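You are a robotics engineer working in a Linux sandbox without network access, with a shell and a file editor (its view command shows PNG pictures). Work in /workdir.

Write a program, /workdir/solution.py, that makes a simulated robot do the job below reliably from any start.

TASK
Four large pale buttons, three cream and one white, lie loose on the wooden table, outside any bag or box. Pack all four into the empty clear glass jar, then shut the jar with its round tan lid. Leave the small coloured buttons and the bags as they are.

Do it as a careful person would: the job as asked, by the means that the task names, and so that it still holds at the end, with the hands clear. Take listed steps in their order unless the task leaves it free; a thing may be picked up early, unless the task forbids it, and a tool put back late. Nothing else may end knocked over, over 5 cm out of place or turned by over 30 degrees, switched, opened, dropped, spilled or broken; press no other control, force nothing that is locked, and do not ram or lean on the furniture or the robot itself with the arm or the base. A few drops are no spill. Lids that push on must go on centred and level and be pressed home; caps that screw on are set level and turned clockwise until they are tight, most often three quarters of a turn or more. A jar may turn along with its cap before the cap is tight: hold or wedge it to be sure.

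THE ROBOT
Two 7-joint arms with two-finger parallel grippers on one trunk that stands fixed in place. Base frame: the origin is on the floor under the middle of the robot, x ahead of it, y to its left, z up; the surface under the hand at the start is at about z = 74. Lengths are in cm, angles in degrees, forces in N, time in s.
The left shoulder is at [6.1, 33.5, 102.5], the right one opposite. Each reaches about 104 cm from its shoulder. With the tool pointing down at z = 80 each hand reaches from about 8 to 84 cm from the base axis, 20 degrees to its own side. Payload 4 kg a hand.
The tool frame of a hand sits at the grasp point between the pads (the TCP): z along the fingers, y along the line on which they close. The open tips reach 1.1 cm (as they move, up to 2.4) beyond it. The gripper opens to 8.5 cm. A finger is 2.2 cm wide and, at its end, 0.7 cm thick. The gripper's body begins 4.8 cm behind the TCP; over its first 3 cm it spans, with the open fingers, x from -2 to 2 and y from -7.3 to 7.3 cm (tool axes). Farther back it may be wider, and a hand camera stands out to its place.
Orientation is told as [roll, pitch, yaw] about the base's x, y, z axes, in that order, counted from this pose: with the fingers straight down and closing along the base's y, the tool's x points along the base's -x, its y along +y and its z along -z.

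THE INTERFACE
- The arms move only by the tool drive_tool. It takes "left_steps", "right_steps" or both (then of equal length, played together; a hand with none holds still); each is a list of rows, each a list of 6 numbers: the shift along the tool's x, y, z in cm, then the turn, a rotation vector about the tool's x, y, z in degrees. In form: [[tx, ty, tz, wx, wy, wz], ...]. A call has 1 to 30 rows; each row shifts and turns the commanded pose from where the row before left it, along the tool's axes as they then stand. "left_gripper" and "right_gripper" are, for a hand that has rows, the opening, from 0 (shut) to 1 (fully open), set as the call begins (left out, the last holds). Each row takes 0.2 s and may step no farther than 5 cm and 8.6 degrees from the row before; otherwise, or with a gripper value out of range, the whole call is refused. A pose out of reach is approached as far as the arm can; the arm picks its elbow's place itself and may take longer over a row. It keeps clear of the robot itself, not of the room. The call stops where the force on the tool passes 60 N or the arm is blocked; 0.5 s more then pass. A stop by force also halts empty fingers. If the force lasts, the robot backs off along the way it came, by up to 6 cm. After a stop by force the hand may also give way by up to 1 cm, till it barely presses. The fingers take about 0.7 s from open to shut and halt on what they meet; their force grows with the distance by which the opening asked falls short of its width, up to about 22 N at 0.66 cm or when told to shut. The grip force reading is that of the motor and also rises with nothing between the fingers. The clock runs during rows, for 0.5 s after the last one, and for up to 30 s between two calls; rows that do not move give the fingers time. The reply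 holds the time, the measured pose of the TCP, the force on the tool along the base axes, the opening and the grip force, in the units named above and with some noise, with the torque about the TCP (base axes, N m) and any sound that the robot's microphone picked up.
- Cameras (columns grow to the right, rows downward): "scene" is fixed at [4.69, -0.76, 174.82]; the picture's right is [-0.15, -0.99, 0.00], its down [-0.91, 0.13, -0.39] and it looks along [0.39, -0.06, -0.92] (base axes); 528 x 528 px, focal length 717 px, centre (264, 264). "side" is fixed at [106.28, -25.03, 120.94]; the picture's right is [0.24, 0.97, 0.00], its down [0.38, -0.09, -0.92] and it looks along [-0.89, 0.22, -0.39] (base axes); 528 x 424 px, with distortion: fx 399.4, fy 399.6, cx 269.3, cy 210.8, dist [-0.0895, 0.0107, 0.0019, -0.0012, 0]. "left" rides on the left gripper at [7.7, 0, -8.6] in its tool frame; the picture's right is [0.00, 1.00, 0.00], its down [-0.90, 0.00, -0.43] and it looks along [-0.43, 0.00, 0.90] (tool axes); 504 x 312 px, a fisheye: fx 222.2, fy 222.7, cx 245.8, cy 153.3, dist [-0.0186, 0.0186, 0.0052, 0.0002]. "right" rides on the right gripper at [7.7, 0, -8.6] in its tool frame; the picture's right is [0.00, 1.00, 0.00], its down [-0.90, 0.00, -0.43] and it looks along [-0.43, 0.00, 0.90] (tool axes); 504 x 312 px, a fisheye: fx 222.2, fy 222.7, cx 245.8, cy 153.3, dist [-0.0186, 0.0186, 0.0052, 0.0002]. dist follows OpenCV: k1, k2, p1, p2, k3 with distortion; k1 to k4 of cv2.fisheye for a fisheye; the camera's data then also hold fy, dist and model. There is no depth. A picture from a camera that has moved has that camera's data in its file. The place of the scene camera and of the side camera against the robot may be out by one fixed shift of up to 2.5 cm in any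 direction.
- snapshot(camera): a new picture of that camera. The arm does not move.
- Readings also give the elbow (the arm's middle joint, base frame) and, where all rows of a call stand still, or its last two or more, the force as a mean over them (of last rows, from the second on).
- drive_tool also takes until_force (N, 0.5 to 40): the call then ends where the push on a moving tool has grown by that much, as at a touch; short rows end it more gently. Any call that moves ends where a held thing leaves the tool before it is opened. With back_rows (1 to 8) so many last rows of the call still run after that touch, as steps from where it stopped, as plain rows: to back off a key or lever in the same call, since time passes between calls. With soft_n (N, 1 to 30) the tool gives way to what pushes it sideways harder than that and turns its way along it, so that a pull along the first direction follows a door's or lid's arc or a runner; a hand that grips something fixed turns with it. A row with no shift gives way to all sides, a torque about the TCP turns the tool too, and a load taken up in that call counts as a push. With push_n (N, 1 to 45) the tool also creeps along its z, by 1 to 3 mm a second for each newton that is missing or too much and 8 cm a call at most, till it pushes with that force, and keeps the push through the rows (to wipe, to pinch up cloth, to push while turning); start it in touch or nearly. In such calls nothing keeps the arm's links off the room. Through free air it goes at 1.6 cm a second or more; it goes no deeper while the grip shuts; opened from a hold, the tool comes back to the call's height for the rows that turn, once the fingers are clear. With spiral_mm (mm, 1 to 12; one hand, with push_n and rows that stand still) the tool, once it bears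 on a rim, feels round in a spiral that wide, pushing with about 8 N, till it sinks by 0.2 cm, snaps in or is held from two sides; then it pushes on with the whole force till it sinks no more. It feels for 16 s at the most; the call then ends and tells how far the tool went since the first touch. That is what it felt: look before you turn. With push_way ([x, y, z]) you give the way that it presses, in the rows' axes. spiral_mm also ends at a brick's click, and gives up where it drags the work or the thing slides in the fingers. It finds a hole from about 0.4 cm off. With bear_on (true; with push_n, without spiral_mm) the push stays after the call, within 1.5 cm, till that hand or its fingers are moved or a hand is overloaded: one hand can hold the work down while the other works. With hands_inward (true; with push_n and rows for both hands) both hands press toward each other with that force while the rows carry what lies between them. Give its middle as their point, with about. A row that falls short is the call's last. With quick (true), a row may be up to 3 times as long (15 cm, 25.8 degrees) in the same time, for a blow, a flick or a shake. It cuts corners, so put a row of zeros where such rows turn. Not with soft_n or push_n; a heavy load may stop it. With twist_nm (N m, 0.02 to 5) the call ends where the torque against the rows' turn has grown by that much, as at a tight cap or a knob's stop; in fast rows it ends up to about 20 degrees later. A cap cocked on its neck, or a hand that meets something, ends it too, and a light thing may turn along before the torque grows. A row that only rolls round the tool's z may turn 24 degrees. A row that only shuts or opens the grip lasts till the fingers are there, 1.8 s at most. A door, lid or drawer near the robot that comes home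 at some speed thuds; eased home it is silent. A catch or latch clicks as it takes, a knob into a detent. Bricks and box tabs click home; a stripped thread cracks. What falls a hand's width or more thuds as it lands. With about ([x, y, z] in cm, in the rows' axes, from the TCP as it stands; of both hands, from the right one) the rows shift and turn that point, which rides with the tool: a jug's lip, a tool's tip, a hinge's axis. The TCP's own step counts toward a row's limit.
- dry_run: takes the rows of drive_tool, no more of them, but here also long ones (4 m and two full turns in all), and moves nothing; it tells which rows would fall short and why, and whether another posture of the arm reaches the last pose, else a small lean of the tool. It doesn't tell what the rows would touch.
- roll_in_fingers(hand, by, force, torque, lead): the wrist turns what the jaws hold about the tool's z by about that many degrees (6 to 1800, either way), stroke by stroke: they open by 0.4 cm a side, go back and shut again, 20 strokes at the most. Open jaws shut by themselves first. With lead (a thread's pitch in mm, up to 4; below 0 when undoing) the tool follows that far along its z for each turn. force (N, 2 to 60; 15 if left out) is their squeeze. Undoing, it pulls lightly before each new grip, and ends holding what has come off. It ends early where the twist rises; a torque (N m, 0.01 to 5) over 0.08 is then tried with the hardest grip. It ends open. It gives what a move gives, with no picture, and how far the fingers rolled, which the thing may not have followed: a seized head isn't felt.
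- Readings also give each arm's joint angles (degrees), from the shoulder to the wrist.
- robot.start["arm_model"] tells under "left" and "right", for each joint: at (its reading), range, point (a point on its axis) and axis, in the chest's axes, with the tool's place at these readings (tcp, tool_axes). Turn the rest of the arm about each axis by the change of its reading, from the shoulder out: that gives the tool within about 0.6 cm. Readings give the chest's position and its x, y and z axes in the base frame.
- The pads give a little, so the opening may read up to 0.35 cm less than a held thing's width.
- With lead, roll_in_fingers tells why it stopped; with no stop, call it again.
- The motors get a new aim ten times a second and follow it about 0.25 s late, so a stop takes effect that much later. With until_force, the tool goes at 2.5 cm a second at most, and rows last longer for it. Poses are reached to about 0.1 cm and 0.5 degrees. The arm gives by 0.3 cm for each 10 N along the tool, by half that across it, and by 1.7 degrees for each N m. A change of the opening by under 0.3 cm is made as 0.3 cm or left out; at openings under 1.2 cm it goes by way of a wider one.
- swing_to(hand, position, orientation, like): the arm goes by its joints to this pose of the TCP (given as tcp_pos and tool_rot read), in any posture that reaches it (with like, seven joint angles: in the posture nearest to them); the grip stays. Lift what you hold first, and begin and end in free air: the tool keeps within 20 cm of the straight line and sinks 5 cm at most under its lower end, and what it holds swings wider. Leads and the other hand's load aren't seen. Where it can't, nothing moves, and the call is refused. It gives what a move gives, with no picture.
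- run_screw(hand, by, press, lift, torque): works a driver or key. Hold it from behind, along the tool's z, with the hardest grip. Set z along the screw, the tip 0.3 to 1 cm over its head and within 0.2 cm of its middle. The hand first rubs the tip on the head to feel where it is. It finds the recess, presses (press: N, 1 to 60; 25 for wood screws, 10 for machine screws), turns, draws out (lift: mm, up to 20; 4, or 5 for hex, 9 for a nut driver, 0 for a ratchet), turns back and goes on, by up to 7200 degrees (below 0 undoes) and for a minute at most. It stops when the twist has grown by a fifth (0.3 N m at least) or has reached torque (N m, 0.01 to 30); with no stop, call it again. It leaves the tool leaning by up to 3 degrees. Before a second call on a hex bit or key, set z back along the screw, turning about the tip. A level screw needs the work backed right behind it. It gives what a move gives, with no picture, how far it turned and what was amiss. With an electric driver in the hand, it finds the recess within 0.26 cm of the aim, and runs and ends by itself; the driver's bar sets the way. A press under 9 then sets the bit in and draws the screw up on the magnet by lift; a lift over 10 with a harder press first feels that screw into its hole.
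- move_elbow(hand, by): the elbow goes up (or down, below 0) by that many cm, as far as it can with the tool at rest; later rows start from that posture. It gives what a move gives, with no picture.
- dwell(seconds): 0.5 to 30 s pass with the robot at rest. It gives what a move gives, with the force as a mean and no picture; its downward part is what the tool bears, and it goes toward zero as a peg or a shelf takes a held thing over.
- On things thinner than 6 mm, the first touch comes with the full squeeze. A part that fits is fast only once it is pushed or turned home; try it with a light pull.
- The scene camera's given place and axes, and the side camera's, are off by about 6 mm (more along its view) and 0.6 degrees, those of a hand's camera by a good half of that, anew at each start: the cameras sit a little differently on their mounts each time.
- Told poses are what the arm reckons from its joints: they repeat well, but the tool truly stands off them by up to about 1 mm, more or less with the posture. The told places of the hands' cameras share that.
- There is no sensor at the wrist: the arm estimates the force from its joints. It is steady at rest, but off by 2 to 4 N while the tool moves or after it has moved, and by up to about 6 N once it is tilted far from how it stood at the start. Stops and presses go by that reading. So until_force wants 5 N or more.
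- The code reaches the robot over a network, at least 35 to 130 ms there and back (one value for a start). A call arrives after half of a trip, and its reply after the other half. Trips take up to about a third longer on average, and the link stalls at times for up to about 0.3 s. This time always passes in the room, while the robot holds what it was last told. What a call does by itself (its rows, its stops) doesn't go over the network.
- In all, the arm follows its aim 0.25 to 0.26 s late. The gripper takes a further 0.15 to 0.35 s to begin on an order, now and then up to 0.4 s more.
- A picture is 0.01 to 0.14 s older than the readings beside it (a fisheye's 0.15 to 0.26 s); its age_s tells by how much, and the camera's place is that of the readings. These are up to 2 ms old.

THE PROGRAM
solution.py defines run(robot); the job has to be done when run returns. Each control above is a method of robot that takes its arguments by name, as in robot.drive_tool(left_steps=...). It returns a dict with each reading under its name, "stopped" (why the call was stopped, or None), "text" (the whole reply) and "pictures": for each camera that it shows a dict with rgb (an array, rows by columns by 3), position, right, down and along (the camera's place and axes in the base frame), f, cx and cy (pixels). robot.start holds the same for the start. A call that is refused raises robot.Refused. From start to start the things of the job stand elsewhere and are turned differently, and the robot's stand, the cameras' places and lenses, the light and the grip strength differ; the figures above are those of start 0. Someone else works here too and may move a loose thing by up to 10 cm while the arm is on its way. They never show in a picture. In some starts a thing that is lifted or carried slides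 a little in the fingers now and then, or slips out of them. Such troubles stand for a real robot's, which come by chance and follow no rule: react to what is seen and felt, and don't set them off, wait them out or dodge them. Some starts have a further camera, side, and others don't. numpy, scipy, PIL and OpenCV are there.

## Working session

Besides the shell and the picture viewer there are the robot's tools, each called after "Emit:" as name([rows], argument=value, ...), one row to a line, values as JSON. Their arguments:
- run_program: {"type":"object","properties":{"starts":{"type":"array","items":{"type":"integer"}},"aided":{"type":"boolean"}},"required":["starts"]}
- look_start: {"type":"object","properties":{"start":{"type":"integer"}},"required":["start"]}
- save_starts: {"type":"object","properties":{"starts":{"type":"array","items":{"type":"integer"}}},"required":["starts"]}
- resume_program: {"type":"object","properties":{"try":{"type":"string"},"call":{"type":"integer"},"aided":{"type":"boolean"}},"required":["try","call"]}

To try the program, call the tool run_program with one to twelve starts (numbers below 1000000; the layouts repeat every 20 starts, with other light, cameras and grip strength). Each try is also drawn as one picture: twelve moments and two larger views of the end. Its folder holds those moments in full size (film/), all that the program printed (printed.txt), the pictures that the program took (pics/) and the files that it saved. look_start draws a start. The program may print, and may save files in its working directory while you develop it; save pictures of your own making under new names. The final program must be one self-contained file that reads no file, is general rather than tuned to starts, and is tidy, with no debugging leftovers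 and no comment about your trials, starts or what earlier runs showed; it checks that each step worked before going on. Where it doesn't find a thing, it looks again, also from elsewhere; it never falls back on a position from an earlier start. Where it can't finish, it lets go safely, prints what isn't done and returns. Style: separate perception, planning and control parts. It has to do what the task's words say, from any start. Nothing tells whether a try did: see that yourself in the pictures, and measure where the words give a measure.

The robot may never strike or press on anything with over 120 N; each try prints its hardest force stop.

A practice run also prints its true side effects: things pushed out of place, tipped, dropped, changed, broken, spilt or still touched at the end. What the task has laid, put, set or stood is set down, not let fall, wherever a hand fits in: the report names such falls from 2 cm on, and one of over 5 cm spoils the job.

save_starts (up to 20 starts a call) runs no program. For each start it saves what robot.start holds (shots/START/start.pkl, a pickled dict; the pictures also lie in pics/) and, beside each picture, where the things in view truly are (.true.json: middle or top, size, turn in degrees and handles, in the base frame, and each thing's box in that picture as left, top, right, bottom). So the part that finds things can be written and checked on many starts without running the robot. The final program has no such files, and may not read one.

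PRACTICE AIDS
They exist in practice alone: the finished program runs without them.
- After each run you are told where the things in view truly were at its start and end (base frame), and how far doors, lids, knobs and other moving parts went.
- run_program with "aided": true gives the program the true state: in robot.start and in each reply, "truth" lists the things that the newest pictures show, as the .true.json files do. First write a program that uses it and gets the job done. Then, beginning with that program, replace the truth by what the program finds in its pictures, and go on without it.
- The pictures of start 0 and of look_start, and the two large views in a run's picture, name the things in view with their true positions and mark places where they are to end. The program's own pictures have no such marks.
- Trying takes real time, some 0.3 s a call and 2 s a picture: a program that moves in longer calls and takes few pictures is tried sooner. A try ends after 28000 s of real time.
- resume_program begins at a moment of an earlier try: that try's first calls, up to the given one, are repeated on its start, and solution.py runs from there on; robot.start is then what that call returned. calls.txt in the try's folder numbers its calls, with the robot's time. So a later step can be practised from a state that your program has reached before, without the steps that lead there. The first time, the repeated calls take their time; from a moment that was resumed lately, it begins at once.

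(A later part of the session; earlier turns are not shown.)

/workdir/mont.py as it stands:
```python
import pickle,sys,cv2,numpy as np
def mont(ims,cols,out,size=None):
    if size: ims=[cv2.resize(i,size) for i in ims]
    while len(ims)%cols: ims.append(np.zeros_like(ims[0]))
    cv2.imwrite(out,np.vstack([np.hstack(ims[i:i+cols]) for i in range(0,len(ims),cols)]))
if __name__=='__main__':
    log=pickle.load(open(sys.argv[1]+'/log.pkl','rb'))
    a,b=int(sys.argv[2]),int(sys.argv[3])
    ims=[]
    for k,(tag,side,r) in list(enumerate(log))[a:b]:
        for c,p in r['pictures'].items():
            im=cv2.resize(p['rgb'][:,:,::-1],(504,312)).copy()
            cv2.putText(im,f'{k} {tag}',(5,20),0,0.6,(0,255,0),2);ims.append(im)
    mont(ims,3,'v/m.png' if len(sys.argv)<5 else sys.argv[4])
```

Emit:
run_program(starts=[10,14,15,17], aided=true)

```text
start 10: the program ran to its end; ended at 319 s after 200 calls; force stops 0; side effects: none; picture: runs/008_start10/film.png
truly, at the start (base frame, cm): large button middle [65.5, -19.8, 74.2], turned -114.0 degrees; glass storage jar middle [27.2, -22.1, 80.6], turned 57.0 degrees; large button middle [42.9, -15.6, 74.2], turned -127.0 degrees; large button middle [27.7, 1.9, 74.2], turned 48.0 degrees; large button middle [37.4, 13.6, 74.2], turned 133.0 degrees; bag of safety pins middle [60.6, 10.5, 74.7], turned 90.0 degrees; bag of black cord ends middle [66.5, 2.1, 74.7], turned 90.0 degrees; bag of white labels middle [62.9, 11.2, 75.1], turned 90.0 degrees; bag of black buttons middle [69.5, -2.8, 74.4], turned 90.0 degrees; zip bag middle [72.0, -3.3, 74.7]; bag of trouser hooks middle [70.4, 5.6, 75.0], turned 90.0 degrees; bag of brass rings middle [69.3, 8.7, 74.8], turned 90.0 degrees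; zip bag middle [71.5, -10.5, 74.3]; bag of size labels middle [75.4, -0.4, 74.5], turned 90.0 degrees; bag of slate buttons middle [69.2, 13.7, 75.0], turned 90.0 degrees; bag of olive buttons middle [68.2, 17.1, 74.7], turned 90.0 degrees
truly, at the end (base frame, cm): large button middle [85.3, -52.0, 74.2], turned 116.0 degrees; glass storage jar middle [27.3, -22.1, 80.6], turned 57.0 degrees; large button middle [27.6, -24.4, 74.6], turned 113.0 degrees; large button middle [27.6, -22.3, 74.6], turned 23.0 degrees; large button middle [25.7, -21.1, 74.6], turned -22.0 degrees; sack of offcuts middle [66.0, 52.8, 85.4], turned 90.0 degrees; lid middle [27.2, -22.0, 87.5], turned 91.0 degrees; sorting tray middle [29.0, 74.5, 75.2], turned 90.0 degrees
['DROPPED', 'BUTTON MOVED [ 65.5 -19.8  74.2] [ 57.7 -32.   75.1]', 'BUTTON MOVED [ 57.7 -32.   75.1] [ 84.7 -52.7  74.5]', 'DROPPED', 'BUTTON MOVED [ 84.7 -52.7  74.5] [ 85.3 -52.   74.2]', 'DROPPED', 'DROPPED', 'DROPPED']

start 14: the program ran to its end; ended at 283 s after 178 calls; force stops 0; side effects: none; picture: runs/008_start14/film.png
truly, at the start (base frame, cm): large button middle [75.3, -26.5, 74.2], turned -120.0 degrees; glass storage jar middle [61.9, 4.7, 80.6], turned 67.0 degrees; large button middle [51.8, 9.3, 74.2], turned -174.0 degrees; large button middle [40.2, 16.3, 74.2], turned 94.0 degrees; large button middle [40.0, 31.0, 74.2], turned -126.0 degrees
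truly, at the end (base frame, cm): large button middle [60.3, 2.8, 74.6], turned 31.0 degrees; glass storage jar middle [61.9, 4.7, 80.6], turned 66.0 degrees; large button middle [62.7, 4.1, 74.8], turned 158.0 degrees; large button middle [63.4, 2.5, 74.6], turned -76.0 degrees; large button middle [61.1, 6.3, 74.6], turned -140.0 degrees
['SHORT Pose(position=array([ 75.3, -26.5, 105. ]), yaw=np.float64(-104.', 'LID DROPPED']

start 15: the program ran to its end; ended at 236 s after 151 calls; force stops 0; side effects: none; picture: runs/008_start15/film.png
truly, at the start (base frame, cm): large button middle [52.9, -16.1, 74.2], turned -43.0 degrees; glass storage jar middle [41.5, 18.8, 80.6], turned -165.0 degrees; large button middle [48.8, -15.6, 74.2], turned 40.0 degrees; large button middle [50.3, 28.9, 74.2], turned -154.0 degrees; large button middle [31.0, 16.7, 74.2], turned 12.0 degrees; lid middle [40.0, -13.0, 75.0], turned 90.0 degrees; bag of safety pins middle [60.6, 20.5, 74.7], turned 90.0 degrees
truly, at the end (base frame, cm): large button middle [41.5, 18.2, 75.3], turned -23.0 degrees; glass storage jar middle [41.6, 18.7, 80.6], turned -165.0 degrees; large button middle [40.8, 21.1, 74.6], turned 26.0 degrees; large button middle [41.5, 18.8, 75.0], turned -147.0 degrees; large button middle [41.7, 18.3, 74.6], turned 3.0 degrees; lid middle [41.6, 18.7, 87.4], turned 94.0 degrees; sack of offcuts middle [66.0, 62.8, 85.4], turned 90.0 degrees
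[]

start 17: the program ran to its end; ended at 242 s after 155 calls; force stops 0; side effects: none; picture: runs/008_start17/film.png
truly, at the start (base frame, cm): large button middle [75.0, -34.9, 74.2], turned 140.0 degrees; glass storage jar middle [57.6, 8.7, 80.6], turned 60.0 degrees; large button middle [32.3, -34.5, 74.2], turned 134.0 degrees; large button middle [48.5, 0.1, 74.2], turned -69.0 degrees; large button middle [33.7, 24.4, 74.2], turned -86.0 degrees; bag of safety pins middle [70.6, 5.5, 74.7], turned 90.0 degrees; lid middle [50.0, -28.0, 75.0], turned 90.0 degrees
truly, at the end (base frame, cm): large button middle [57.4, 10.2, 74.6], turned -104.0 degrees; glass storage jar middle [57.6, 8.7, 80.6], turned 60.0 degrees; large button middle [59.8, 9.4, 75.4], turned -115.0 degrees; large button middle [56.8, 7.8, 74.6], turned 46.0 degrees; large button middle [60.0, 7.6, 74.6], turned 14.0 degrees; sack of offcuts middle [76.0, 47.8, 85.4], turned 90.0 degrees
[]
```

```bash
cd /workdir; grep -n -E "DROPPED|MOVED|SWUNG|REFUSED|== button" runs/008_start10/trace.txt | cut -c1-200; n=$(grep -n DROPPED runs/008_start10/trace.txt | head -1 | cut -d: -f1); sed -n "$((n-14)),$((n+22))p" runs/008_start10/trace.txt | cut -c1-330
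```

```text
2:SWUNG [-14.4  14.7  13.2  87.1  -3.3  78.5 162.7] [-68.2, 29.5, -71.0, 85.2, 28.0, 84.8, 132.2] 8.2 [ 43.94  50.03 106.  ] 45.0 None
4:SWUNG [  27.1   34.5   89.    88.3  -34.8   91.1 -164. ] [-68.0, 29.7, -70.8, 84.9, 27.9, 85.1, 132.3] 26.0 [ 44.01 -49.98 106.02] -44.900000000000006 None
16:== button [37.4 13.6 74.2] left (np.float64(0.0), Pose(position=array([37.4, 13.6, 76.3]), yaw=np.float64(17.451389074875955), lean=0), np.float64(9.884672642413511), np.float64(12.8815202513868))
46:== button [27.7  1.9 74.2] left (np.float64(0.0), Pose(position=array([27.7,  1.9, 76.3]), yaw=np.float64(-5.851409287430528), lean=0), np.float64(13.30099974418735), np.float64(14.099853878587165)
70:== button [ 42.9 -15.6  74.2] right (np.float64(0.09541045994960484), Pose(position=array([ 42.9, -15.6,  76.3]), yaw=np.float64(-24.195467600052876), lean=0), np.float64(1.4522947700251976), np.fl
102:== button [ 65.5 -19.8  74.2] right (np.float64(0.0), Pose(position=array([ 65.5, -19.8,  76.3]), yaw=np.float64(-37.20412892066241), lean=0), np.float64(14.474869065379277), np.float64(9.32063633
118:DROPPED
119:BUTTON MOVED [ 65.5 -19.8  74.2] [ 57.7 -32.   75.1]
120:== button [ 57.7 -32.   75.1] right (np.float64(0.0), Pose(position=array([ 57.7, -32. ,  76.3]), yaw=np.float64(-48.65737597346224), lean=0), np.float64(8.599999999999994), np.float64(17.98788748
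123:BUTTON MOVED [ 57.7 -32.   75.1] [ 84.7 -52.7  74.5]
124:== button [ 84.7 -52.7  74.5] right (np.float64(7.7443455347116945), Pose(position=array([ 84.62145628, -52.64701808,  76.54856486]), yaw=np.float64(-34.001759102837845), lean=-24), np.float64(35.
138:DROPPED
139:BUTTON MOVED [ 84.7 -52.7  74.5] [ 85.3 -52.   74.2]
140:== button [ 85.3 -52.   74.2] right (np.float64(7.864816795191381), Pose(position=array([ 85.2209212 , -51.94782008,  76.54856486]), yaw=np.float64(-33.41870808106875), lean=-24), np.float64(35.29
154:DROPPED
155:== button [ 85.3 -52.   74.2] right (np.float64(7.864816795191381), Pose(position=array([ 85.2209212 , -51.94782008,  76.54856486]), yaw=np.float64(-33.41870808106875), lean=-24), np.float64(35.29
169:DROPPED
170:== button [ 85.3 -52.   74.2] right (np.float64(7.864816795191381), Pose(position=array([ 85.2209212 , -51.94782008,  76.54856486]), yaw=np.float64(-33.41870808106875), lean=-24), np.float64(35.29
184:DROPPED
button_high right [(65.5, -19.8, 74.2), (27.5, -24.5, 74.6), (27.6, -22.4, 74.6), (25.6, -21.2, 74.6)]
   r t 168.0 [65.44, -19.69, 80.54] [-0.3, 0.3, -36.9] miss [-0.06  0.11  0.05] F [1.3, 0.9, 2.0] op 3.34 j [-4.7, 60.3, -40.1, 65.4, 37.3, 66.9, 108.3] el 123.7  []
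   r t 169.2 [65.49, -19.76, 79.33] [0.2, 0.1, -37.4] miss [-0.01  0.04  0.03] F [0.1, 2.7, 0.2] op 3.34 j [-4.9, 60.9, -39.5, 66.5, 37.8, 64.8, 107.4] el 123.31  []
   r t 170.2 [65.48, -19.78, 79.35] [0.2, 0.1, -37.4] miss [-0.02  0.    0.04] F [0.2, 2.8, 0.1] op 3.34 j [-5.0, 60.9, -39.6, 66.5, 37.8, 64.8, 107.4] el 123.31  []
button_low right [(65.5, -19.8, 74.2), (27.5, -24.5, 74.6), (27.6, -22.4, 74.6), (25.6, -21.2, 74.6)]
   r t 173.8 [65.47, -19.83, 76.31] [0.1, 0.1, -37.4] miss [-0.03 -0.03  0.51] F [-0.6, 3.0, 3.1] op 3.34 j [-4.6, 63.2, -38.4, 67.4, 38.8, 61.7, 106.7] el 121.8 stopped in row 15 (right hand): the force on the tool changed by as much as was asked; the []
touch 0.010000000000005116
button_down right [(65.5, -19.8, 74.2), (27.5, -24.5, 74.6), (27.6, -22.4, 74.6), (25.6, -21.2, 74.6)]
   r t 174.9 [65.46, -19.82, 76.32] [-0.1, -0.3, -36.9] miss [-0.01  0.01 -0.02] F [-0.5, 2.4, 2.3] op 3.34 j [-4.4, 63.1, -38.2, 67.6, 39.2, 61.7, 106.8] el 121.89  []
   r t 176.1 [65.47, -19.83, 76.41] [-0.1, -0.3, -36.9] miss [ 0.   -0.    0.08] F [0.1, 2.0, 3.8] op 2.05 j [-4.4, 63.0, -38.2, 67.6, 39.2, 61.6, 106.8] el 121.89  []
   r t 178.1 [65.52, -19.77, 92.99] [-0.2, -0.3, -36.9] miss [ 0.05  0.06 -0.01] F [-0.1, 2.2, 0.1] op 2.05 j [-3.8, 52.4, -41.9, 56.6, 32.7, 81.1, 112.5] el 128.49  []
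lifted right [(65.5, -19.8, 90.8), (27.5, -24.5, 74.6), (27.6, -22.4, 74.6), (25.6, -21.2, 74.6)]
   r t 180.4 [43.41, -23.6, 92.38] [0.1, -0.4, -40.0] miss [12.11  2.17  0.38] F [0.4, 1.9, 2.2] op 0.0 j [-21.9, 27.0, -50.2, 107.5, 25.0, 56.9, 100.7] el 140.22 stopped in row 8 (right hand): the held thing left the tool; the commanded pose is now the ['heard: thud']
jar_top right [(57.7, -32.0, 75.1), (27.5, -24.5, 74.6), (27.6, -22.4, 74.6), (25.6, -21.2, 74.6)]
DROPPED
BUTTON MOVED [ 65.5 -19.8  74.2] [ 57.7 -32.   75.1]
== button [ 57.7 -32.   75.1] right (np.float64(0.0), Pose(position=array([ 57.7, -32. ,  76.3]), yaw=np.float64(-48.65737597346224), lean=0), np.float64(8.599999999999994), np.float64(17.987887481143964))
   r t 182.5 [57.74, -32.0, 92.97] [-0.2, -0.1, -48.7] miss [ 0.04 -0.   -0.03] F [0.6, 1.7, -0.1] op 3.38 j [-22.4, 40.8, -42.7, 80.5, 28.4, 69.8, 108.2] el 134.6  []
button_high right [(84.7, -52.7, 74.5), (27.5, -24.5, 74.6), (27.6, -22.4, 74.6), (25.6, -21.2, 74.6)]
BUTTON MOVED [ 57.7 -32.   75.1] [ 84.7 -52.7  74.5]
== button [ 84.7 -52.7  74.5] right (np.float64(7.7443455347116945), Pose(position=array([ 84.62145628, -52.64701808,  76.54856486]), yaw=np.float64(-34.001759102837845), lean=-24), np.float64(35.18228785356514), np.float64(2.1855148842943493))
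   r t 185.5 [84.62, -52.64, 92.99] [0.0, -24.2, -34.0] miss [-0.    0.01 -0.01] F [-0.3, 1.8, 1.2] op 3.38 j [-16.5, 66.8, -34.9, 24.5, 44.6, 72.1, 147.0] el 119.41  []
button_high right [(84.7, -52.7, 74.5), (27.5, -24.5, 74.6), (27.6, -22.4, 74.6), (25.6, -21.2, 74.6)]
   r t 191.2 [84.56, -52.62, 80.73] [0.0, -24.1, -34.0] miss [-0.06  0.03  0.01] F [-0.1, 1.4, 3.1] op 3.38 j [-19.2, 71.8, -33.8, 37.5, 49.1, 57.5, 138.4] el 116.0  []
   r t 192.4 [84.58, -52.64, 79.64] [0.0, -24.2, -34.0] miss [-0.04  0.01  0.09] F [-0.1, -0.3, 3.3] op 3.38 j [-19.2, 72.5, -33.4, 37.9, 49.3, 56.4, 137.9] el 115.5  []
   r t 193.4 [84.59, -52.62, 79.59] [0.0, -24.2, -34.0] miss [-0.01  0.02  0.  ] F [-0.5, 0.0, 2.8] op 3.38 j [-19.2, 72.6, -33.4, 37.8, 49.3, 56.4, 137.9] el 115.39  []
button_low right [(84.7, -52.7, 74.5), (27.5, -24.5, 74.6), (27.6, -22.4, 74.6), (25.6, -21.2, 74.6)]
   r t 197.1 [84.65, -52.65, 76.97] [0.0, -24.1, -34.0] miss [ 0.03 -0.    0.92] F [-0.1, 1.7, 1.5] op 3.38 j [-19.0, 74.5, -32.4, 38.2, 49.7, 54.2, 137.0] el 114.11 stopped in row 15 (right hand): the force on the tool changed by as much as was asked; the []
touch 0.42143514003863913
button_down right [(84.7, -52.7, 74.5), (27.5, -24.5, 74.6), (27.6, -22.4, 74.6), (25.6, -21.2, 74.6)]
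   r t 198.2 [84.66, -52.64, 76.97] [0.0, -24.2, -34.0] miss [ 0.01  0.01 -0.03] F [0.2, 1.5, 1.1] op 3.38 j [-19.0, 74.4, -32.4, 38.3, 49.7, 54.1, 137.0] el 114.11  []
   r t 199.6 [84.67, -52.63, 77.01] [0.4, -23.8, -34.2] miss [0.02 0.02 0.02] F [1.0, 2.0, 2.1] op 0.0 j [-19.2, 74.6, -32.8, 37.7, 49.3, 54.6, 137.6] el 114.0  []
   r t 200.5 [84.66, -52.57, 82.48] [0.0, -23.5, -34.0] miss [-1.000e-02  6.000e-02 -1.052e+01] F [-0.4, 2.6, -0.8] op 0.0 j [-18.7, 71.3, -33.9, 34.5, 47.3, 60.5, 140.8] el 116.3 stopped in row 3 (right hand): the held thing left the tool; the commanded pose is now the []
lifted right [(85.3, -52.0, 74.2), (27.5, -24.5, 74.6), (27.6, -22.4, 74.6), (25.6, -21.2, 74.6)]
DROPPED
BUTTON MOVED [ 84.7 -52.7  74.5] [ 85.3 -52.   74.2]
== button [ 85.3 -52.   74.2] right (np.float64(7.864816795191381), Pose(position=array([ 85.2209212 , -51.94782008,  76.54856486]), yaw=np.float64(-33.41870808106875), lean=-24), np.float64(35.290676032556895), np.float64(1.7839440160287268))
```

View /workdir/runs/008_start10/film.png

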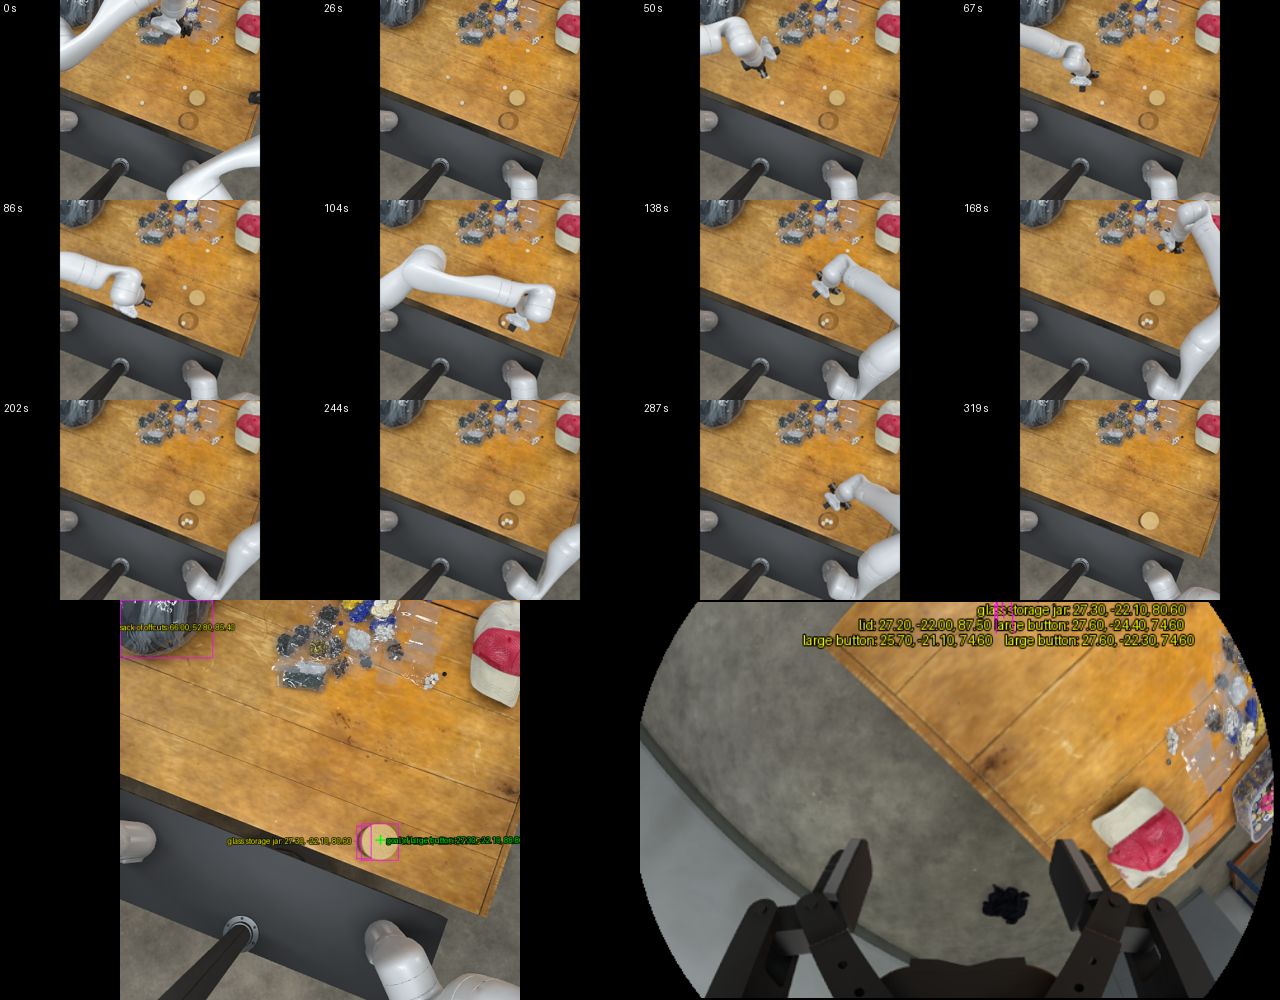

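```bash
cd /workdir; n=$(grep -n "LID DROPPED" runs/008_start14/trace.txt | head -1 | cut -d: -f1); sed -n "$((n-10)),$((n+40))p" runs/008_start14/trace.txt | cut -c1-300; grep -E "SWUNG|REFUSED" runs/008_start14/trace.txt
```

```text
   r t 212.9 [54.99, -23.07, 80.75] [0.1, 0.1, -38.1] miss [-0.01 -0.07  0.  ] F [-1.1, 1.5, 3.5] op 8.53 j [-8.3, 46.4, -32.7, 93.0, 30.6, 49.7, 105.5] el 131.7  []
   r t 214.2 [54.97, -23.0, 79.04] [0.1, 0.1, -38.1] miss [-0.03  0.    0.04] F [-0.5, 1.2, 2.2] op 8.53 j [-7.7, 48.0, -31.7, 93.6, 31.7, 47.6, 104.6] el 130.92  []
   r t 215.2 [54.99, -23.0, 79.09] [0.2, 0.0, -38.1] miss [0.   0.   0.07] F [-0.5, 1.3, 2.4] op 8.53 j [-7.7, 47.9, -31.7, 93.6, 31.7, 47.5, 104.6] el 130.89  []
lid_low right [(60.3, 2.8, 74.6), (62.7, 4.1, 74.8), (63.4, 2.5, 74.6), (61.1, 6.3, 74.6)]
   r t 217.9 [54.99, -23.02, 76.07] [-0.3, -0.1, -38.1] miss [-0.01 -0.02  0.02] F [-1.6, 0.1, 1.8] op 8.53 j [-6.3, 50.8, -29.6, 94.2, 33.7, 44.4, 102.9] el 129.29  []
   r t 220.0 [54.99, -23.01, 76.11] [-0.2, -0.1, -38.1] miss [-0.01 -0.    0.05] F [-1.4, -0.1, 2.1] op 7.92 j [-6.3, 50.7, -29.7, 94.2, 33.7, 44.3, 102.9] el 129.41  []
lid_grip right [(60.3, 2.8, 74.6), (62.7, 4.1, 74.8), (63.4, 2.5, 74.6), (61.1, 6.3, 74.6)]
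   r t 221.9 [54.96, -23.04, 88.28] [-0.1, 0.0, -38.1] miss [-0.03 -0.03 -4.72] F [-0.5, 1.5, 0.9] op 2.44 j [-10.2, 40.4, -36.4, 88.5, 26.4, 60.0, 108.8] el 134.81 stopped in row 5 (right hand): the held thing left the tool; the commanded pose is now the []
lid now [ 55.4 -22.5  75. ] 0
lid_held right [(60.3, 2.8, 74.6), (62.7, 4.1, 74.8), (63.4, 2.5, 74.6), (61.1, 6.3, 74.6)]
LID DROPPED
   r t 223.2 [55.42, -22.46, 93.07] [0.1, -0.1, -37.6] miss [0.02 0.04 0.07] F [-1.0, 0.8, 0.3] op 8.48 j [-10.2, 37.7, -38.1, 83.5, 24.2, 67.0, 110.9] el 135.99  []
lid_high right [(60.3, 2.8, 74.6), (62.7, 4.1, 74.8), (63.4, 2.5, 74.6), (61.1, 6.3, 74.6)]
   r t 227.7 [55.41, -22.52, 93.01] [0.1, 0.1, -157.5] miss [ 0.01 -0.02  0.01] F [-0.2, 0.7, 1.3] op 8.48 j [7.2, 32.5, -7.6, 84.5, 4.7, 63.1, 6.8] el 138.0  []
lid_high right [(60.3, 2.8, 74.6), (62.7, 4.1, 74.8), (63.4, 2.5, 74.6), (61.1, 6.3, 74.6)]
   r t 233.2 [55.39, -22.48, 80.81] [0.2, 0.1, -157.4] miss [-0.01  0.02  0.06] F [0.2, 0.8, 2.2] op 8.48 j [8.0, 42.1, -6.4, 92.6, 6.2, 45.4, 5.5] el 133.68  []
   r t 234.6 [55.42, -22.52, 79.09] [0.2, 0.1, -157.4] miss [ 0.02 -0.02  0.09] F [-1.0, 0.6, 2.2] op 8.48 j [8.1, 43.8, -6.1, 93.3, 6.4, 43.1, 5.4] el 132.9  []
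   r t 235.6 [55.4, -22.52, 79.07] [0.1, 0.1, -157.4] miss [-0.01 -0.01  0.03] F [-0.9, 0.9, 2.4] op 8.48 j [8.1, 43.8, -6.1, 93.3, 6.4, 43.1, 5.4] el 132.9  []
lid_low right [(60.3, 2.8, 74.6), (62.7, 4.1, 74.8), (63.4, 2.5, 74.6), (61.1, 6.3, 74.6)]
   r t 237.2 [55.41, -22.56, 93.1] [-0.4, 0.1, -157.7] miss [ 0.01 -0.06  0.1 ] F [-1.5, 1.3, 1.5] op 8.48 j [6.8, 32.5, -7.8, 84.2, 4.2, 63.5, 7.1] el 138.03  []
   r t 241.6 [55.4, -22.51, 93.03] [0.1, 0.1, -38.0] miss [ 0.   -0.01  0.03] F [-0.4, 1.4, 1.1] op 8.48 j [-10.1, 37.6, -37.6, 83.5, 23.8, 66.9, 110.9] el 135.99  []
   r t 247.1 [55.42, -22.54, 80.82] [0.0, 0.1, -37.5] miss [ 0.02 -0.04  0.07] F [-0.1, 0.9, 2.7] op 8.48 j [-7.5, 46.8, -32.5, 91.7, 30.4, 50.5, 106.0] el 131.49  []
   r t 248.4 [55.37, -22.48, 79.06] [0.0, 0.1, -37.5] miss [-0.03  0.02  0.06] F [0.0, 0.9, 2.7] op 8.48 j [-7.0, 48.4, -31.5, 92.4, 31.4, 48.3, 105.2] el 130.71  []
   r t 249.4 [55.37, -22.51, 79.12] [0.1, 0.1, -37.5] miss [-0.02 -0.02  0.1 ] F [-0.3, 0.9, 2.7] op 8.48 j [-7.0, 48.3, -31.5, 92.4, 31.4, 48.4, 105.2] el 130.71  []
lid_low right [(60.3, 2.8, 74.6), (62.7, 4.1, 74.8), (63.4, 2.5, 74.6), (61.1, 6.3, 74.6)]
   r t 252.3 [55.39, -22.55, 76.12] [0.0, 0.1, -37.5] miss [-0.01 -0.05  0.07] F [-1.2, 2.0, 1.7] op 8.48 j [-6.1, 51.1, -29.8, 93.2, 33.2, 44.8, 103.9] el 129.1  []
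   r t 254.0 [55.41, -22.56, 76.16] [0.0, 0.1, -37.5] miss [ 0.01 -0.04  0.08] F [-1.3, 1.2, 4.5] op 7.84 j [-6.1, 51.1, -29.8, 93.1, 33.2, 44.9, 103.9] el 129.1  []
lid_grip right [(60.3, 2.8, 74.6), (62.7, 4.1, 74.8), (63.4, 2.5, 74.6), (61.1, 6.3, 74.6)]
   r t 256.1 [55.4, -22.53, 93.01] [0.0, 0.1, -37.5] miss [-0.01  0.03  0.01] F [-0.3, 1.5, -0.8] op 7.84 j [-10.2, 37.8, -37.9, 83.5, 24.0, 67.0, 111.2] el 136.0  []
lid now [ 55.4 -22.5  91.4] 0
lid_held right [(60.3, 2.8, 74.6), (62.7, 4.1, 74.8), (63.4, 2.5, 74.6), (61.1, 6.3, 74.6)]
   r t 258.8 [65.0, 0.2, 91.89] [-0.2, -0.1, -56.2] miss [ 0.01  0.05 -0.11] F [-1.8, 0.2, 1.7] op 7.84 j [23.0, 62.0, -27.8, 30.9, 24.4, 90.3, 86.9] el 122.5  []
lid now [65.   0.2 90.2] 0
lid_jar_top right [(60.3, 2.8, 74.6), (62.7, 4.1, 74.8), (63.4, 2.5, 74.6), (61.1, 6.3, 74.6)]
   r t 260.2 [61.94, 4.7, 90.17] [-0.2, -0.1, -56.1] miss [ 0.04  0.   -0.03] F [0.3, 2.7, 0.4] op 7.84 j [27.0, 61.8, -27.5, 34.7, 24.1, 87.0, 81.6] el 122.6  []
lid now [61.9  4.7 88.5] 0
lid_over right [(60.3, 2.8, 74.6), (62.7, 4.1, 74.8), (63.4, 2.5, 74.6), (61.1, 6.3, 74.6)]
lid offset [-0.04  0.  ]
   r t 261.3 [61.94, 4.69, 90.17] [-0.2, -0.1, -56.1] miss [ 0.   -0.01 -0.03] F [0.2, 2.8, 0.5] op 7.84 j [27.0, 61.8, -27.5, 34.8, 24.1, 86.9, 81.6] el 122.69  []
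   r t 264.1 [61.97, 4.69, 89.14] [-0.1, 0.0, -56.2] miss [0.03 0.   1.14] F [-0.5, 2.1, 1.5] op 7.84 j [26.7, 62.0, -27.5, 36.3, 24.1, 85.2, 81.3] el 122.51 stopped in row 11 (right hand): the force on the tool changed by as much as was asked; the []
lid now [61.9  4.7 87.5] 0
lid_touch right [(60.3, 2.8, 74.6), (62.7, 4.1, 74.8), (63.4, 2.5, 74.6), (61.1, 6.3, 74.6)]
   r t 265.4 [61.98, 4.7, 89.14] [-0.1, 0.0, -56.2] miss [0.01 0.01 0.  ] F [-0.2, 2.2, 1.0] op 8.53 j [26.7, 62.0, -27.5, 36.3, 24.1, 85.2, 81.3] el 122.51  []
   r t 266.8 [61.89, 4.72, 92.5] [-0.1, 0.0, -56.2] miss [-0.09  0.02  0.  ] F [0.1, 1.1, -0.5] op 8.53 j [27.5, 61.1, -27.4, 31.8, 23.7, 90.2, 82.3] el 123.1  []
lid_rest right [(60.3, 2.8, 74.6), (62.7, 4.1, 74.8), (63.4, 2.5, 74.6), (61.1, 6.3, 74.6)]
   r t 268.7 [61.9, 4.71, 92.47] [-0.1, 0.0, -56.2] miss [-0.04  0.   -0.03] F [0.4, 1.1, -0.5] op 0.0 j [27.5, 61.1, -27.4, 31.7, 23.7, 90.2, 82.3] el 123.1  []
   r t 271.6 [62.01, 4.75, 90.88] [0.1, 0.0, -56.2] miss [0.11 0.05 0.88] F [0.3, 1.6, 2.2] op 0.0 j [27.1, 61.4, -27.2, 34.0, 23.7, 87.6, 81.8] el 122.91 stopped in row 12 (right hand): the force on the tool changed by as much as was asked; the []
   r t 273.2 [61.97, 4.75, 90.78] [0.4, 0.0, -56.2] miss [-0.04  0.   -0.1 ] F [-3.1, -1.9, 13.5] op 0.0 j [26.9, 61.1, -27.2, 35.0, 23.7, 86.7, 81.6] el 123.09  ['heard: snap']
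   r t 274.4 [61.97, 4.7, 91.97] [-0.2, 0.0, -56.2] miss [ 0.   -0.05 -1.03] F [-1.0, 1.5, 0.0] op 0.0 j [27.6, 61.5, -27.0, 31.7, 23.5, 89.9, 82.3] el 122.79  []
   r t 275.4 [61.9, 4.79, 93.01] [-0.1, 0.0, -56.3] miss [-0.07  0.04  0.01] F [-0.6, 1.1, 1.6] op 0.0 j [27.9, 61.1, -27.0, 30.5, 23.4, 91.2, 82.5] el 123.1  []
   r t 277.1 [61.9, 4.76, 93.0] [-0.1, 0.0, -56.3] miss [-0.04 -0.01 -0.  ] F [-0.4, 1.7, 1.7] op 8.53 j [27.8, 61.1, -27.0, 30.5, 23.4, 91.2, 82.5] el 123.1  []
SWUNG [  23.5   25.2   72.4   88.2  -24.1   84.3 -175.1] [-67.8, 29.8, -70.7, 84.8, 27.8, 85.3, 132.1] 21.3 [ 44.01 -49.98 105.96] -45.099999999999994 None
```

```bash
cd /workdir; sed -n 140,170p runs/008_start10/trace.txt | cut -c1-250; cat > /tmp/v.py <<'E'
import pickle,sys,cv2,numpy as np
sys.path.insert(0,'/workdir')
from mont import mont
log=pickle.load(open(sys.argv[1]+'/log.pkl','rb'))
if len(sys.argv)==2: print([(k,e['tag'],e['cam'][0]) for k,e in enumerate(log)]);sys.exit()
ims=[]
for k in map(int,sys.argv[2].split(',')):
    e=log[k];im=cv2.resize(e['pic']['rgb'][:,:,::-1],(504,312)).copy();cv2.putText(im,f"{k} {e['tag']}",(5,20),0,0.6,(0,255,0),2);ims.append(im)
mont(ims,3,'/workdir/v/m.png')
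E
cp /tmp/v.py viewlog.py; python viewlog.py runs/008_start10
```

```text
== button [ 85.3 -52.   74.2] right (np.float64(7.864816795191381), Pose(position=array([ 85.2209212 , -51.94782008,  76.54856486]), yaw=np.float64(-33.41870808106875), lean=-24), np.float64(35.290676032556895), np.float64(1.7839440160287268))
   r t 202.4 [85.16, -51.91, 93.07] [0.1, -23.9, -33.5] miss [-0.06  0.04  0.07] F [-0.4, 2.6, 2.2] op 3.38 j [-15.1, 68.1, -34.9, 20.6, 44.2, 74.0, 148.8] el 118.49  []
button_high right [(85.3, -52.0, 74.2), (27.5, -24.5, 74.6), (27.6, -22.4, 74.6), (25.6, -21.2, 74.6)]
   r t 208.1 [85.24, -52.01, 80.56] [0.0, -23.8, -33.5] miss [ 0.02 -0.06 -0.16] F [-1.4, 1.9, 3.1] op 3.38 j [-17.6, 72.7, -31.5, 34.4, 45.9, 58.3, 140.7] el 115.31  []
   r t 209.2 [85.22, -51.97, 79.4] [0.1, -23.8, -33.5] miss [-0.   -0.02 -0.15] F [0.2, 0.9, 1.8] op 3.38 j [-17.6, 73.4, -31.1, 34.9, 46.0, 57.1, 140.2] el 114.8  []
   r t 210.2 [85.23, -51.99, 79.48] [0.1, -23.8, -33.5] miss [ 0.01 -0.03 -0.01] F [0.2, 1.0, 1.6] op 3.38 j [-17.6, 73.4, -31.2, 34.9, 46.0, 57.2, 140.3] el 114.8  []
button_low right [(85.3, -52.0, 74.2), (27.5, -24.5, 74.6), (27.6, -22.4, 74.6), (25.6, -21.2, 74.6)]
   r t 213.7 [85.16, -51.95, 76.94] [-0.3, -24.1, -33.4] miss [-0.06 -0.    0.89] F [-0.1, 2.0, 2.1] op 3.38 j [-17.8, 75.0, -31.7, 36.4, 48.7, 54.8, 138.0] el 113.7 stopped in row 14 (right hand): the force on the tool changed by as much as was aske
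touch 0.391435140038638
button_down right [(85.3, -52.0, 74.2), (27.5, -24.5, 74.6), (27.6, -22.4, 74.6), (25.6, -21.2, 74.6)]
   r t 214.8 [85.17, -51.96, 76.95] [-0.2, -24.2, -33.4] miss [ 0.01 -0.01 -0.02] F [0.1, 1.9, 1.9] op 3.38 j [-17.8, 75.0, -31.7, 36.4, 48.7, 54.7, 138.0] el 113.7  []
   r t 216.8 [85.17, -51.97, 76.99] [0.1, -23.8, -33.0] miss [ 0.01 -0.02  0.03] F [0.1, 1.9, 2.3] op 0.0 j [-18.2, 75.1, -32.3, 36.0, 48.3, 55.0, 139.2] el 113.61  []
   r t 217.8 [85.19, -51.95, 82.41] [0.1, -23.8, -33.0] miss [  0.02   0.02 -10.59] F [0.6, 0.6, 1.3] op 0.0 j [-17.9, 71.7, -33.2, 33.7, 46.5, 60.2, 141.8] el 116.0 stopped in row 3 (right hand): the held thing left the tool; the commanded pose is n
lifted right [(85.3, -52.0, 74.2), (27.5, -24.5, 74.6), (27.6, -22.4, 74.6), (25.6, -21.2, 74.6)]
DROPPED
== button [ 85.3 -52.   74.2] right (np.float64(7.864816795191381), Pose(position=array([ 85.2209212 , -51.94782008,  76.54856486]), yaw=np.float64(-33.41870808106875), lean=-24), np.float64(35.290676032556895), np.float64(1.7839440160287268))
   r t 220.3 [85.19, -51.95, 92.95] [0.0, -23.9, -33.5] miss [-0.03 -0.   -0.05] F [0.2, 3.1, 1.2] op 3.38 j [-14.9, 68.2, -34.0, 20.5, 43.5, 73.8, 148.9] el 118.48  []
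button_high right [(85.3, -52.0, 74.2), (27.5, -24.5, 74.6), (27.6, -22.4, 74.6), (25.6, -21.2, 74.6)]
   r t 226.6 [85.18, -51.91, 80.78] [0.0, -23.9, -33.5] miss [-0.04  0.04  0.06] F [-1.0, 2.5, 0.6] op 3.38 j [-17.4, 72.3, -30.7, 34.8, 45.1, 58.1, 140.7] el 115.61  []
   r t 227.8 [85.22, -51.87, 79.58] [0.0, -23.9, -33.5] miss [-0.    0.08  0.03] F [0.7, 1.2, 2.2] op 3.38 j [-17.3, 73.1, -30.3, 35.1, 45.3, 57.0, 140.2] el 114.99  []
   r t 228.8 [85.24, -51.87, 79.62] [0.0, -23.9, -33.5] miss [0.02 0.05 0.06] F [0.8, 1.0, 2.3] op 3.38 j [-17.3, 73.1, -30.3, 35.1, 45.3, 57.0, 140.2] el 114.99  []
button_low right [(85.3, -52.0, 74.2), (27.5, -24.5, 74.6), (27.6, -22.4, 74.6), (25.6, -21.2, 74.6)]
   r t 232.5 [85.22, -51.89, 76.95] [-0.1, -23.9, -33.5] miss [-0.    0.06  0.9 ] F [0.6, 0.9, 3.9] op 3.38 j [-17.7, 75.2, -31.6, 35.7, 47.9, 55.2, 138.7] el 113.52 stopped in row 15 (right hand): the force on the tool changed by as much as was aske
touch 0.4014351400386431
button_down right [(85.3, -52.0, 74.2), (27.5, -24.5, 74.6), (27.6, -22.4, 74.6), (25.6, -21.2, 74.6)]
   r t 233.6 [85.23, -51.91, 76.95] [0.0, -24.0, -33.5] miss [ 0.01 -0.02 -0.03] F [0.5, 0.8, 3.9] op 3.38 j [-17.3, 74.8, -29.2, 36.0, 45.4, 54.4, 139.3] el 113.8  []
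   r t 234.8 [85.24, -51.9, 77.0] [0.0, -24.0, -33.5] miss [ 0.02 -0.    0.03] F [0.3, 0.8, 3.2] op 0.0 j [-17.3, 74.8, -29.3, 36.0, 45.4, 54.4, 139.3] el 113.8  []
   r t 235.6 [85.25, -51.94, 81.73] [0.1, -24.0, -33.5] miss [ 1.000e-02 -4.000e-02 -1.127e+01] F [-1.1, -0.2, 1.1] op 0.0 j [-17.2, 71.7, -30.2, 34.1, 44.0, 58.8, 141.5] el 116.0 stopped in row 2 (right hand): the held thing left the tool; the comma
lifted right [(85.3, -52.0, 74.2), (27.5, -24.5, 74.6), (27.6, -22.4, 74.6), (25.6, -21.2, 74.6)]
DROPPED
== button [ 85.3 -52.   74.2] right (np.float64(7.864816795191381), Pose(position=array([ 85.2209212 , -51.94782008,  76.54856486]), yaw=np.float64(-33.41870808106875), lean=-24), np.float64(35.290676032556895), np.float64(1.7839440160287268))
[(0, 'start', 's'), (1, 'start', 'r'), (2, 'start', 'l'), (3, 'start', 's'), (4, 'survey', 's'), (5, 'survey', 'l'), (6, 'survey', 'l'), (7, 'survey', 'r'), (8, 'survey', 'r'), (9, 'button_high', 'l'), (10, 'cal', 'l'), (11, 'cal', 'l'), (12, 'button_high', 'l'), (13, 'button_low', 'l'), (14, 'button_down', 'l'), (15, 'lifted', 'l'), (16, 'jar_top', 'l'), (17, 'jar_over', 'l'), (18, 'jar_after', 'l'), (19, 'button_high', 'l'), (20, 'button_low', 'l'), (21, 'button_down', 'l'), (22, 'lifted', 'l'), (23, 'jar_top', 'l'), (24, 'jar_over', 'l'), (25, 'jar_after', 'l'), (26, 'button_high', 'r'), (27, 'cal', 'r'), (28, 'cal', 'r'), (29, 'button_high', 'r'), (30, 'button_low', 'r'), (31, 'button_down', 'r'), (32, 'lifted', 'r'), (33, 'jar_top', 'r'), (34, 'jar_over', 'r'), (35, 'jar_after', 'r'), (36, 'button_high', 'r'), (37, 'button_low', 'r'), (38, 'button_down', 'r'), (39, 'lifted', 'r'), (40, 'jar_top', 'r'), (41, 'button_high', 'r'), (42, 'button_high', 'r'), (43, 'button_low', 'r'), (44, 'button_down', 'r'), (45, 'lifted',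 'r'), (46, 'button_high', 'r'), (47, 'button_low', 'r'), (48, 'button_down', 'r'), (49, 'lifted', 'r'), (50, 'button_high', 'r'), (51, 'button_low', 'r'), (52, 'button_down', 'r'), (53, 'lifted', 'r'), (54, 'button_high', 'r'), (55, 'button_low', 'r'), (56, 'button_down', 'r'), (57, 'lifted', 'r'), (58, 'lid_high', 'r'), (59, 'lid_high', 'r'), (60, 'lid_low', 'r'), (61, 'lid_low', 'r'), (62, 'lid_grip', 'r'), (63, 'lid_held', 'r'), (64, 'lid_jar_top', 'r'), (65, 'lid_over', 'r'), (66, 'lid_touch', 'r'), (67, 'lid_rest', 'r'), (68, 'lid_shut', 'r')]
```

```bash
cd /workdir; python viewlog.py runs/008_start10 8,40,41,42,43,44,46,47,48; python - <<'E'
import pickle
log=pickle.load(open('runs/008_start10/log.pkl','rb'))
for t in log[46]['truth']: print(t['name'],t['centre'],t['size'],t.get('tilt'))
E
```

```text
large button [85.3, -52.0, 74.2] [2.1, 2.0, 0.4] 180
glass storage jar [27.2, -22.1, 80.6] [8.0, 8.0, 13.1] 0
large button [27.5, -24.5, 74.6] [2.1, 2.0, 0.4] 180
large button [27.6, -22.4, 74.6] [2.1, 2.0, 0.4] 0
large button [25.6, -21.2, 74.6] [2.1, 2.0, 0.4] 180Traceback (most recent call last):
  File "<stdin>", line 3, in <module>
KeyError: 'size'
```

View /workdir/v/m.png

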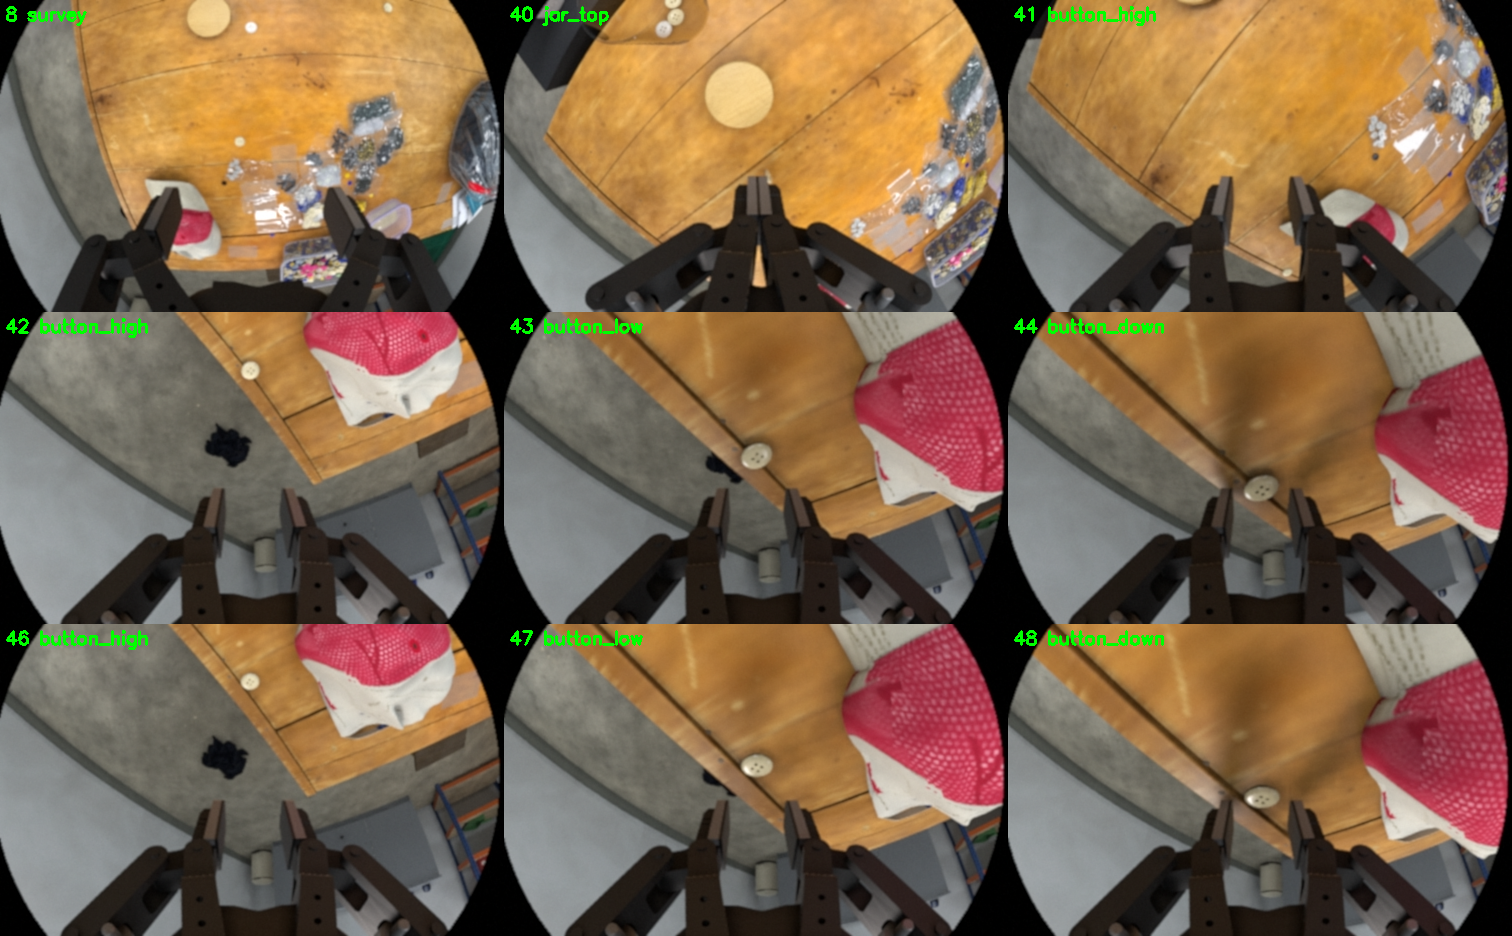

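```bash
cd /workdir; python - <<'E'
import pickle
log=pickle.load(open('runs/008_start14/log.pkl','rb'))
print([(k,e['tag']) for k,e in enumerate(log) if e['tag'].startswith(('lid','jar'))])
E
python viewlog.py runs/008_start14 $(python - <<'E'
import pickle
log=pickle.load(open('/workdir/runs/008_start14/log.pkl','rb'))
last={e['tag']:k for k,e in enumerate(log)}
print(','.join(str(last[t]) for t in ['jar_top','jar_over','jar_after','lid_high','lid_low','lid_held','lid_jar_top','lid_over','lid_rest']))
E
)
```

```text
[(16, 'jar_top'), (17, 'jar_over'), (18, 'jar_after'), (23, 'jar_top'), (24, 'jar_over'), (25, 'jar_after'), (30, 'jar_top'), (31, 'jar_over'), (32, 'jar_after'), (40, 'jar_top'), (41, 'jar_over'), (42, 'jar_after'), (43, 'lid_high'), (44, 'lid_high'), (45, 'lid_low'), (46, 'lid_low'), (47, 'lid_grip'), (48, 'lid_held'), (49, 'lid_high'), (50, 'lid_high'), (51, 'lid_low'), (52, 'lid_low'), (53, 'lid_grip'), (54, 'lid_held'), (55, 'lid_jar_top'), (56, 'lid_over'), (57, 'lid_touch'), (58, 'lid_rest'), (59, 'lid_shut')]
```

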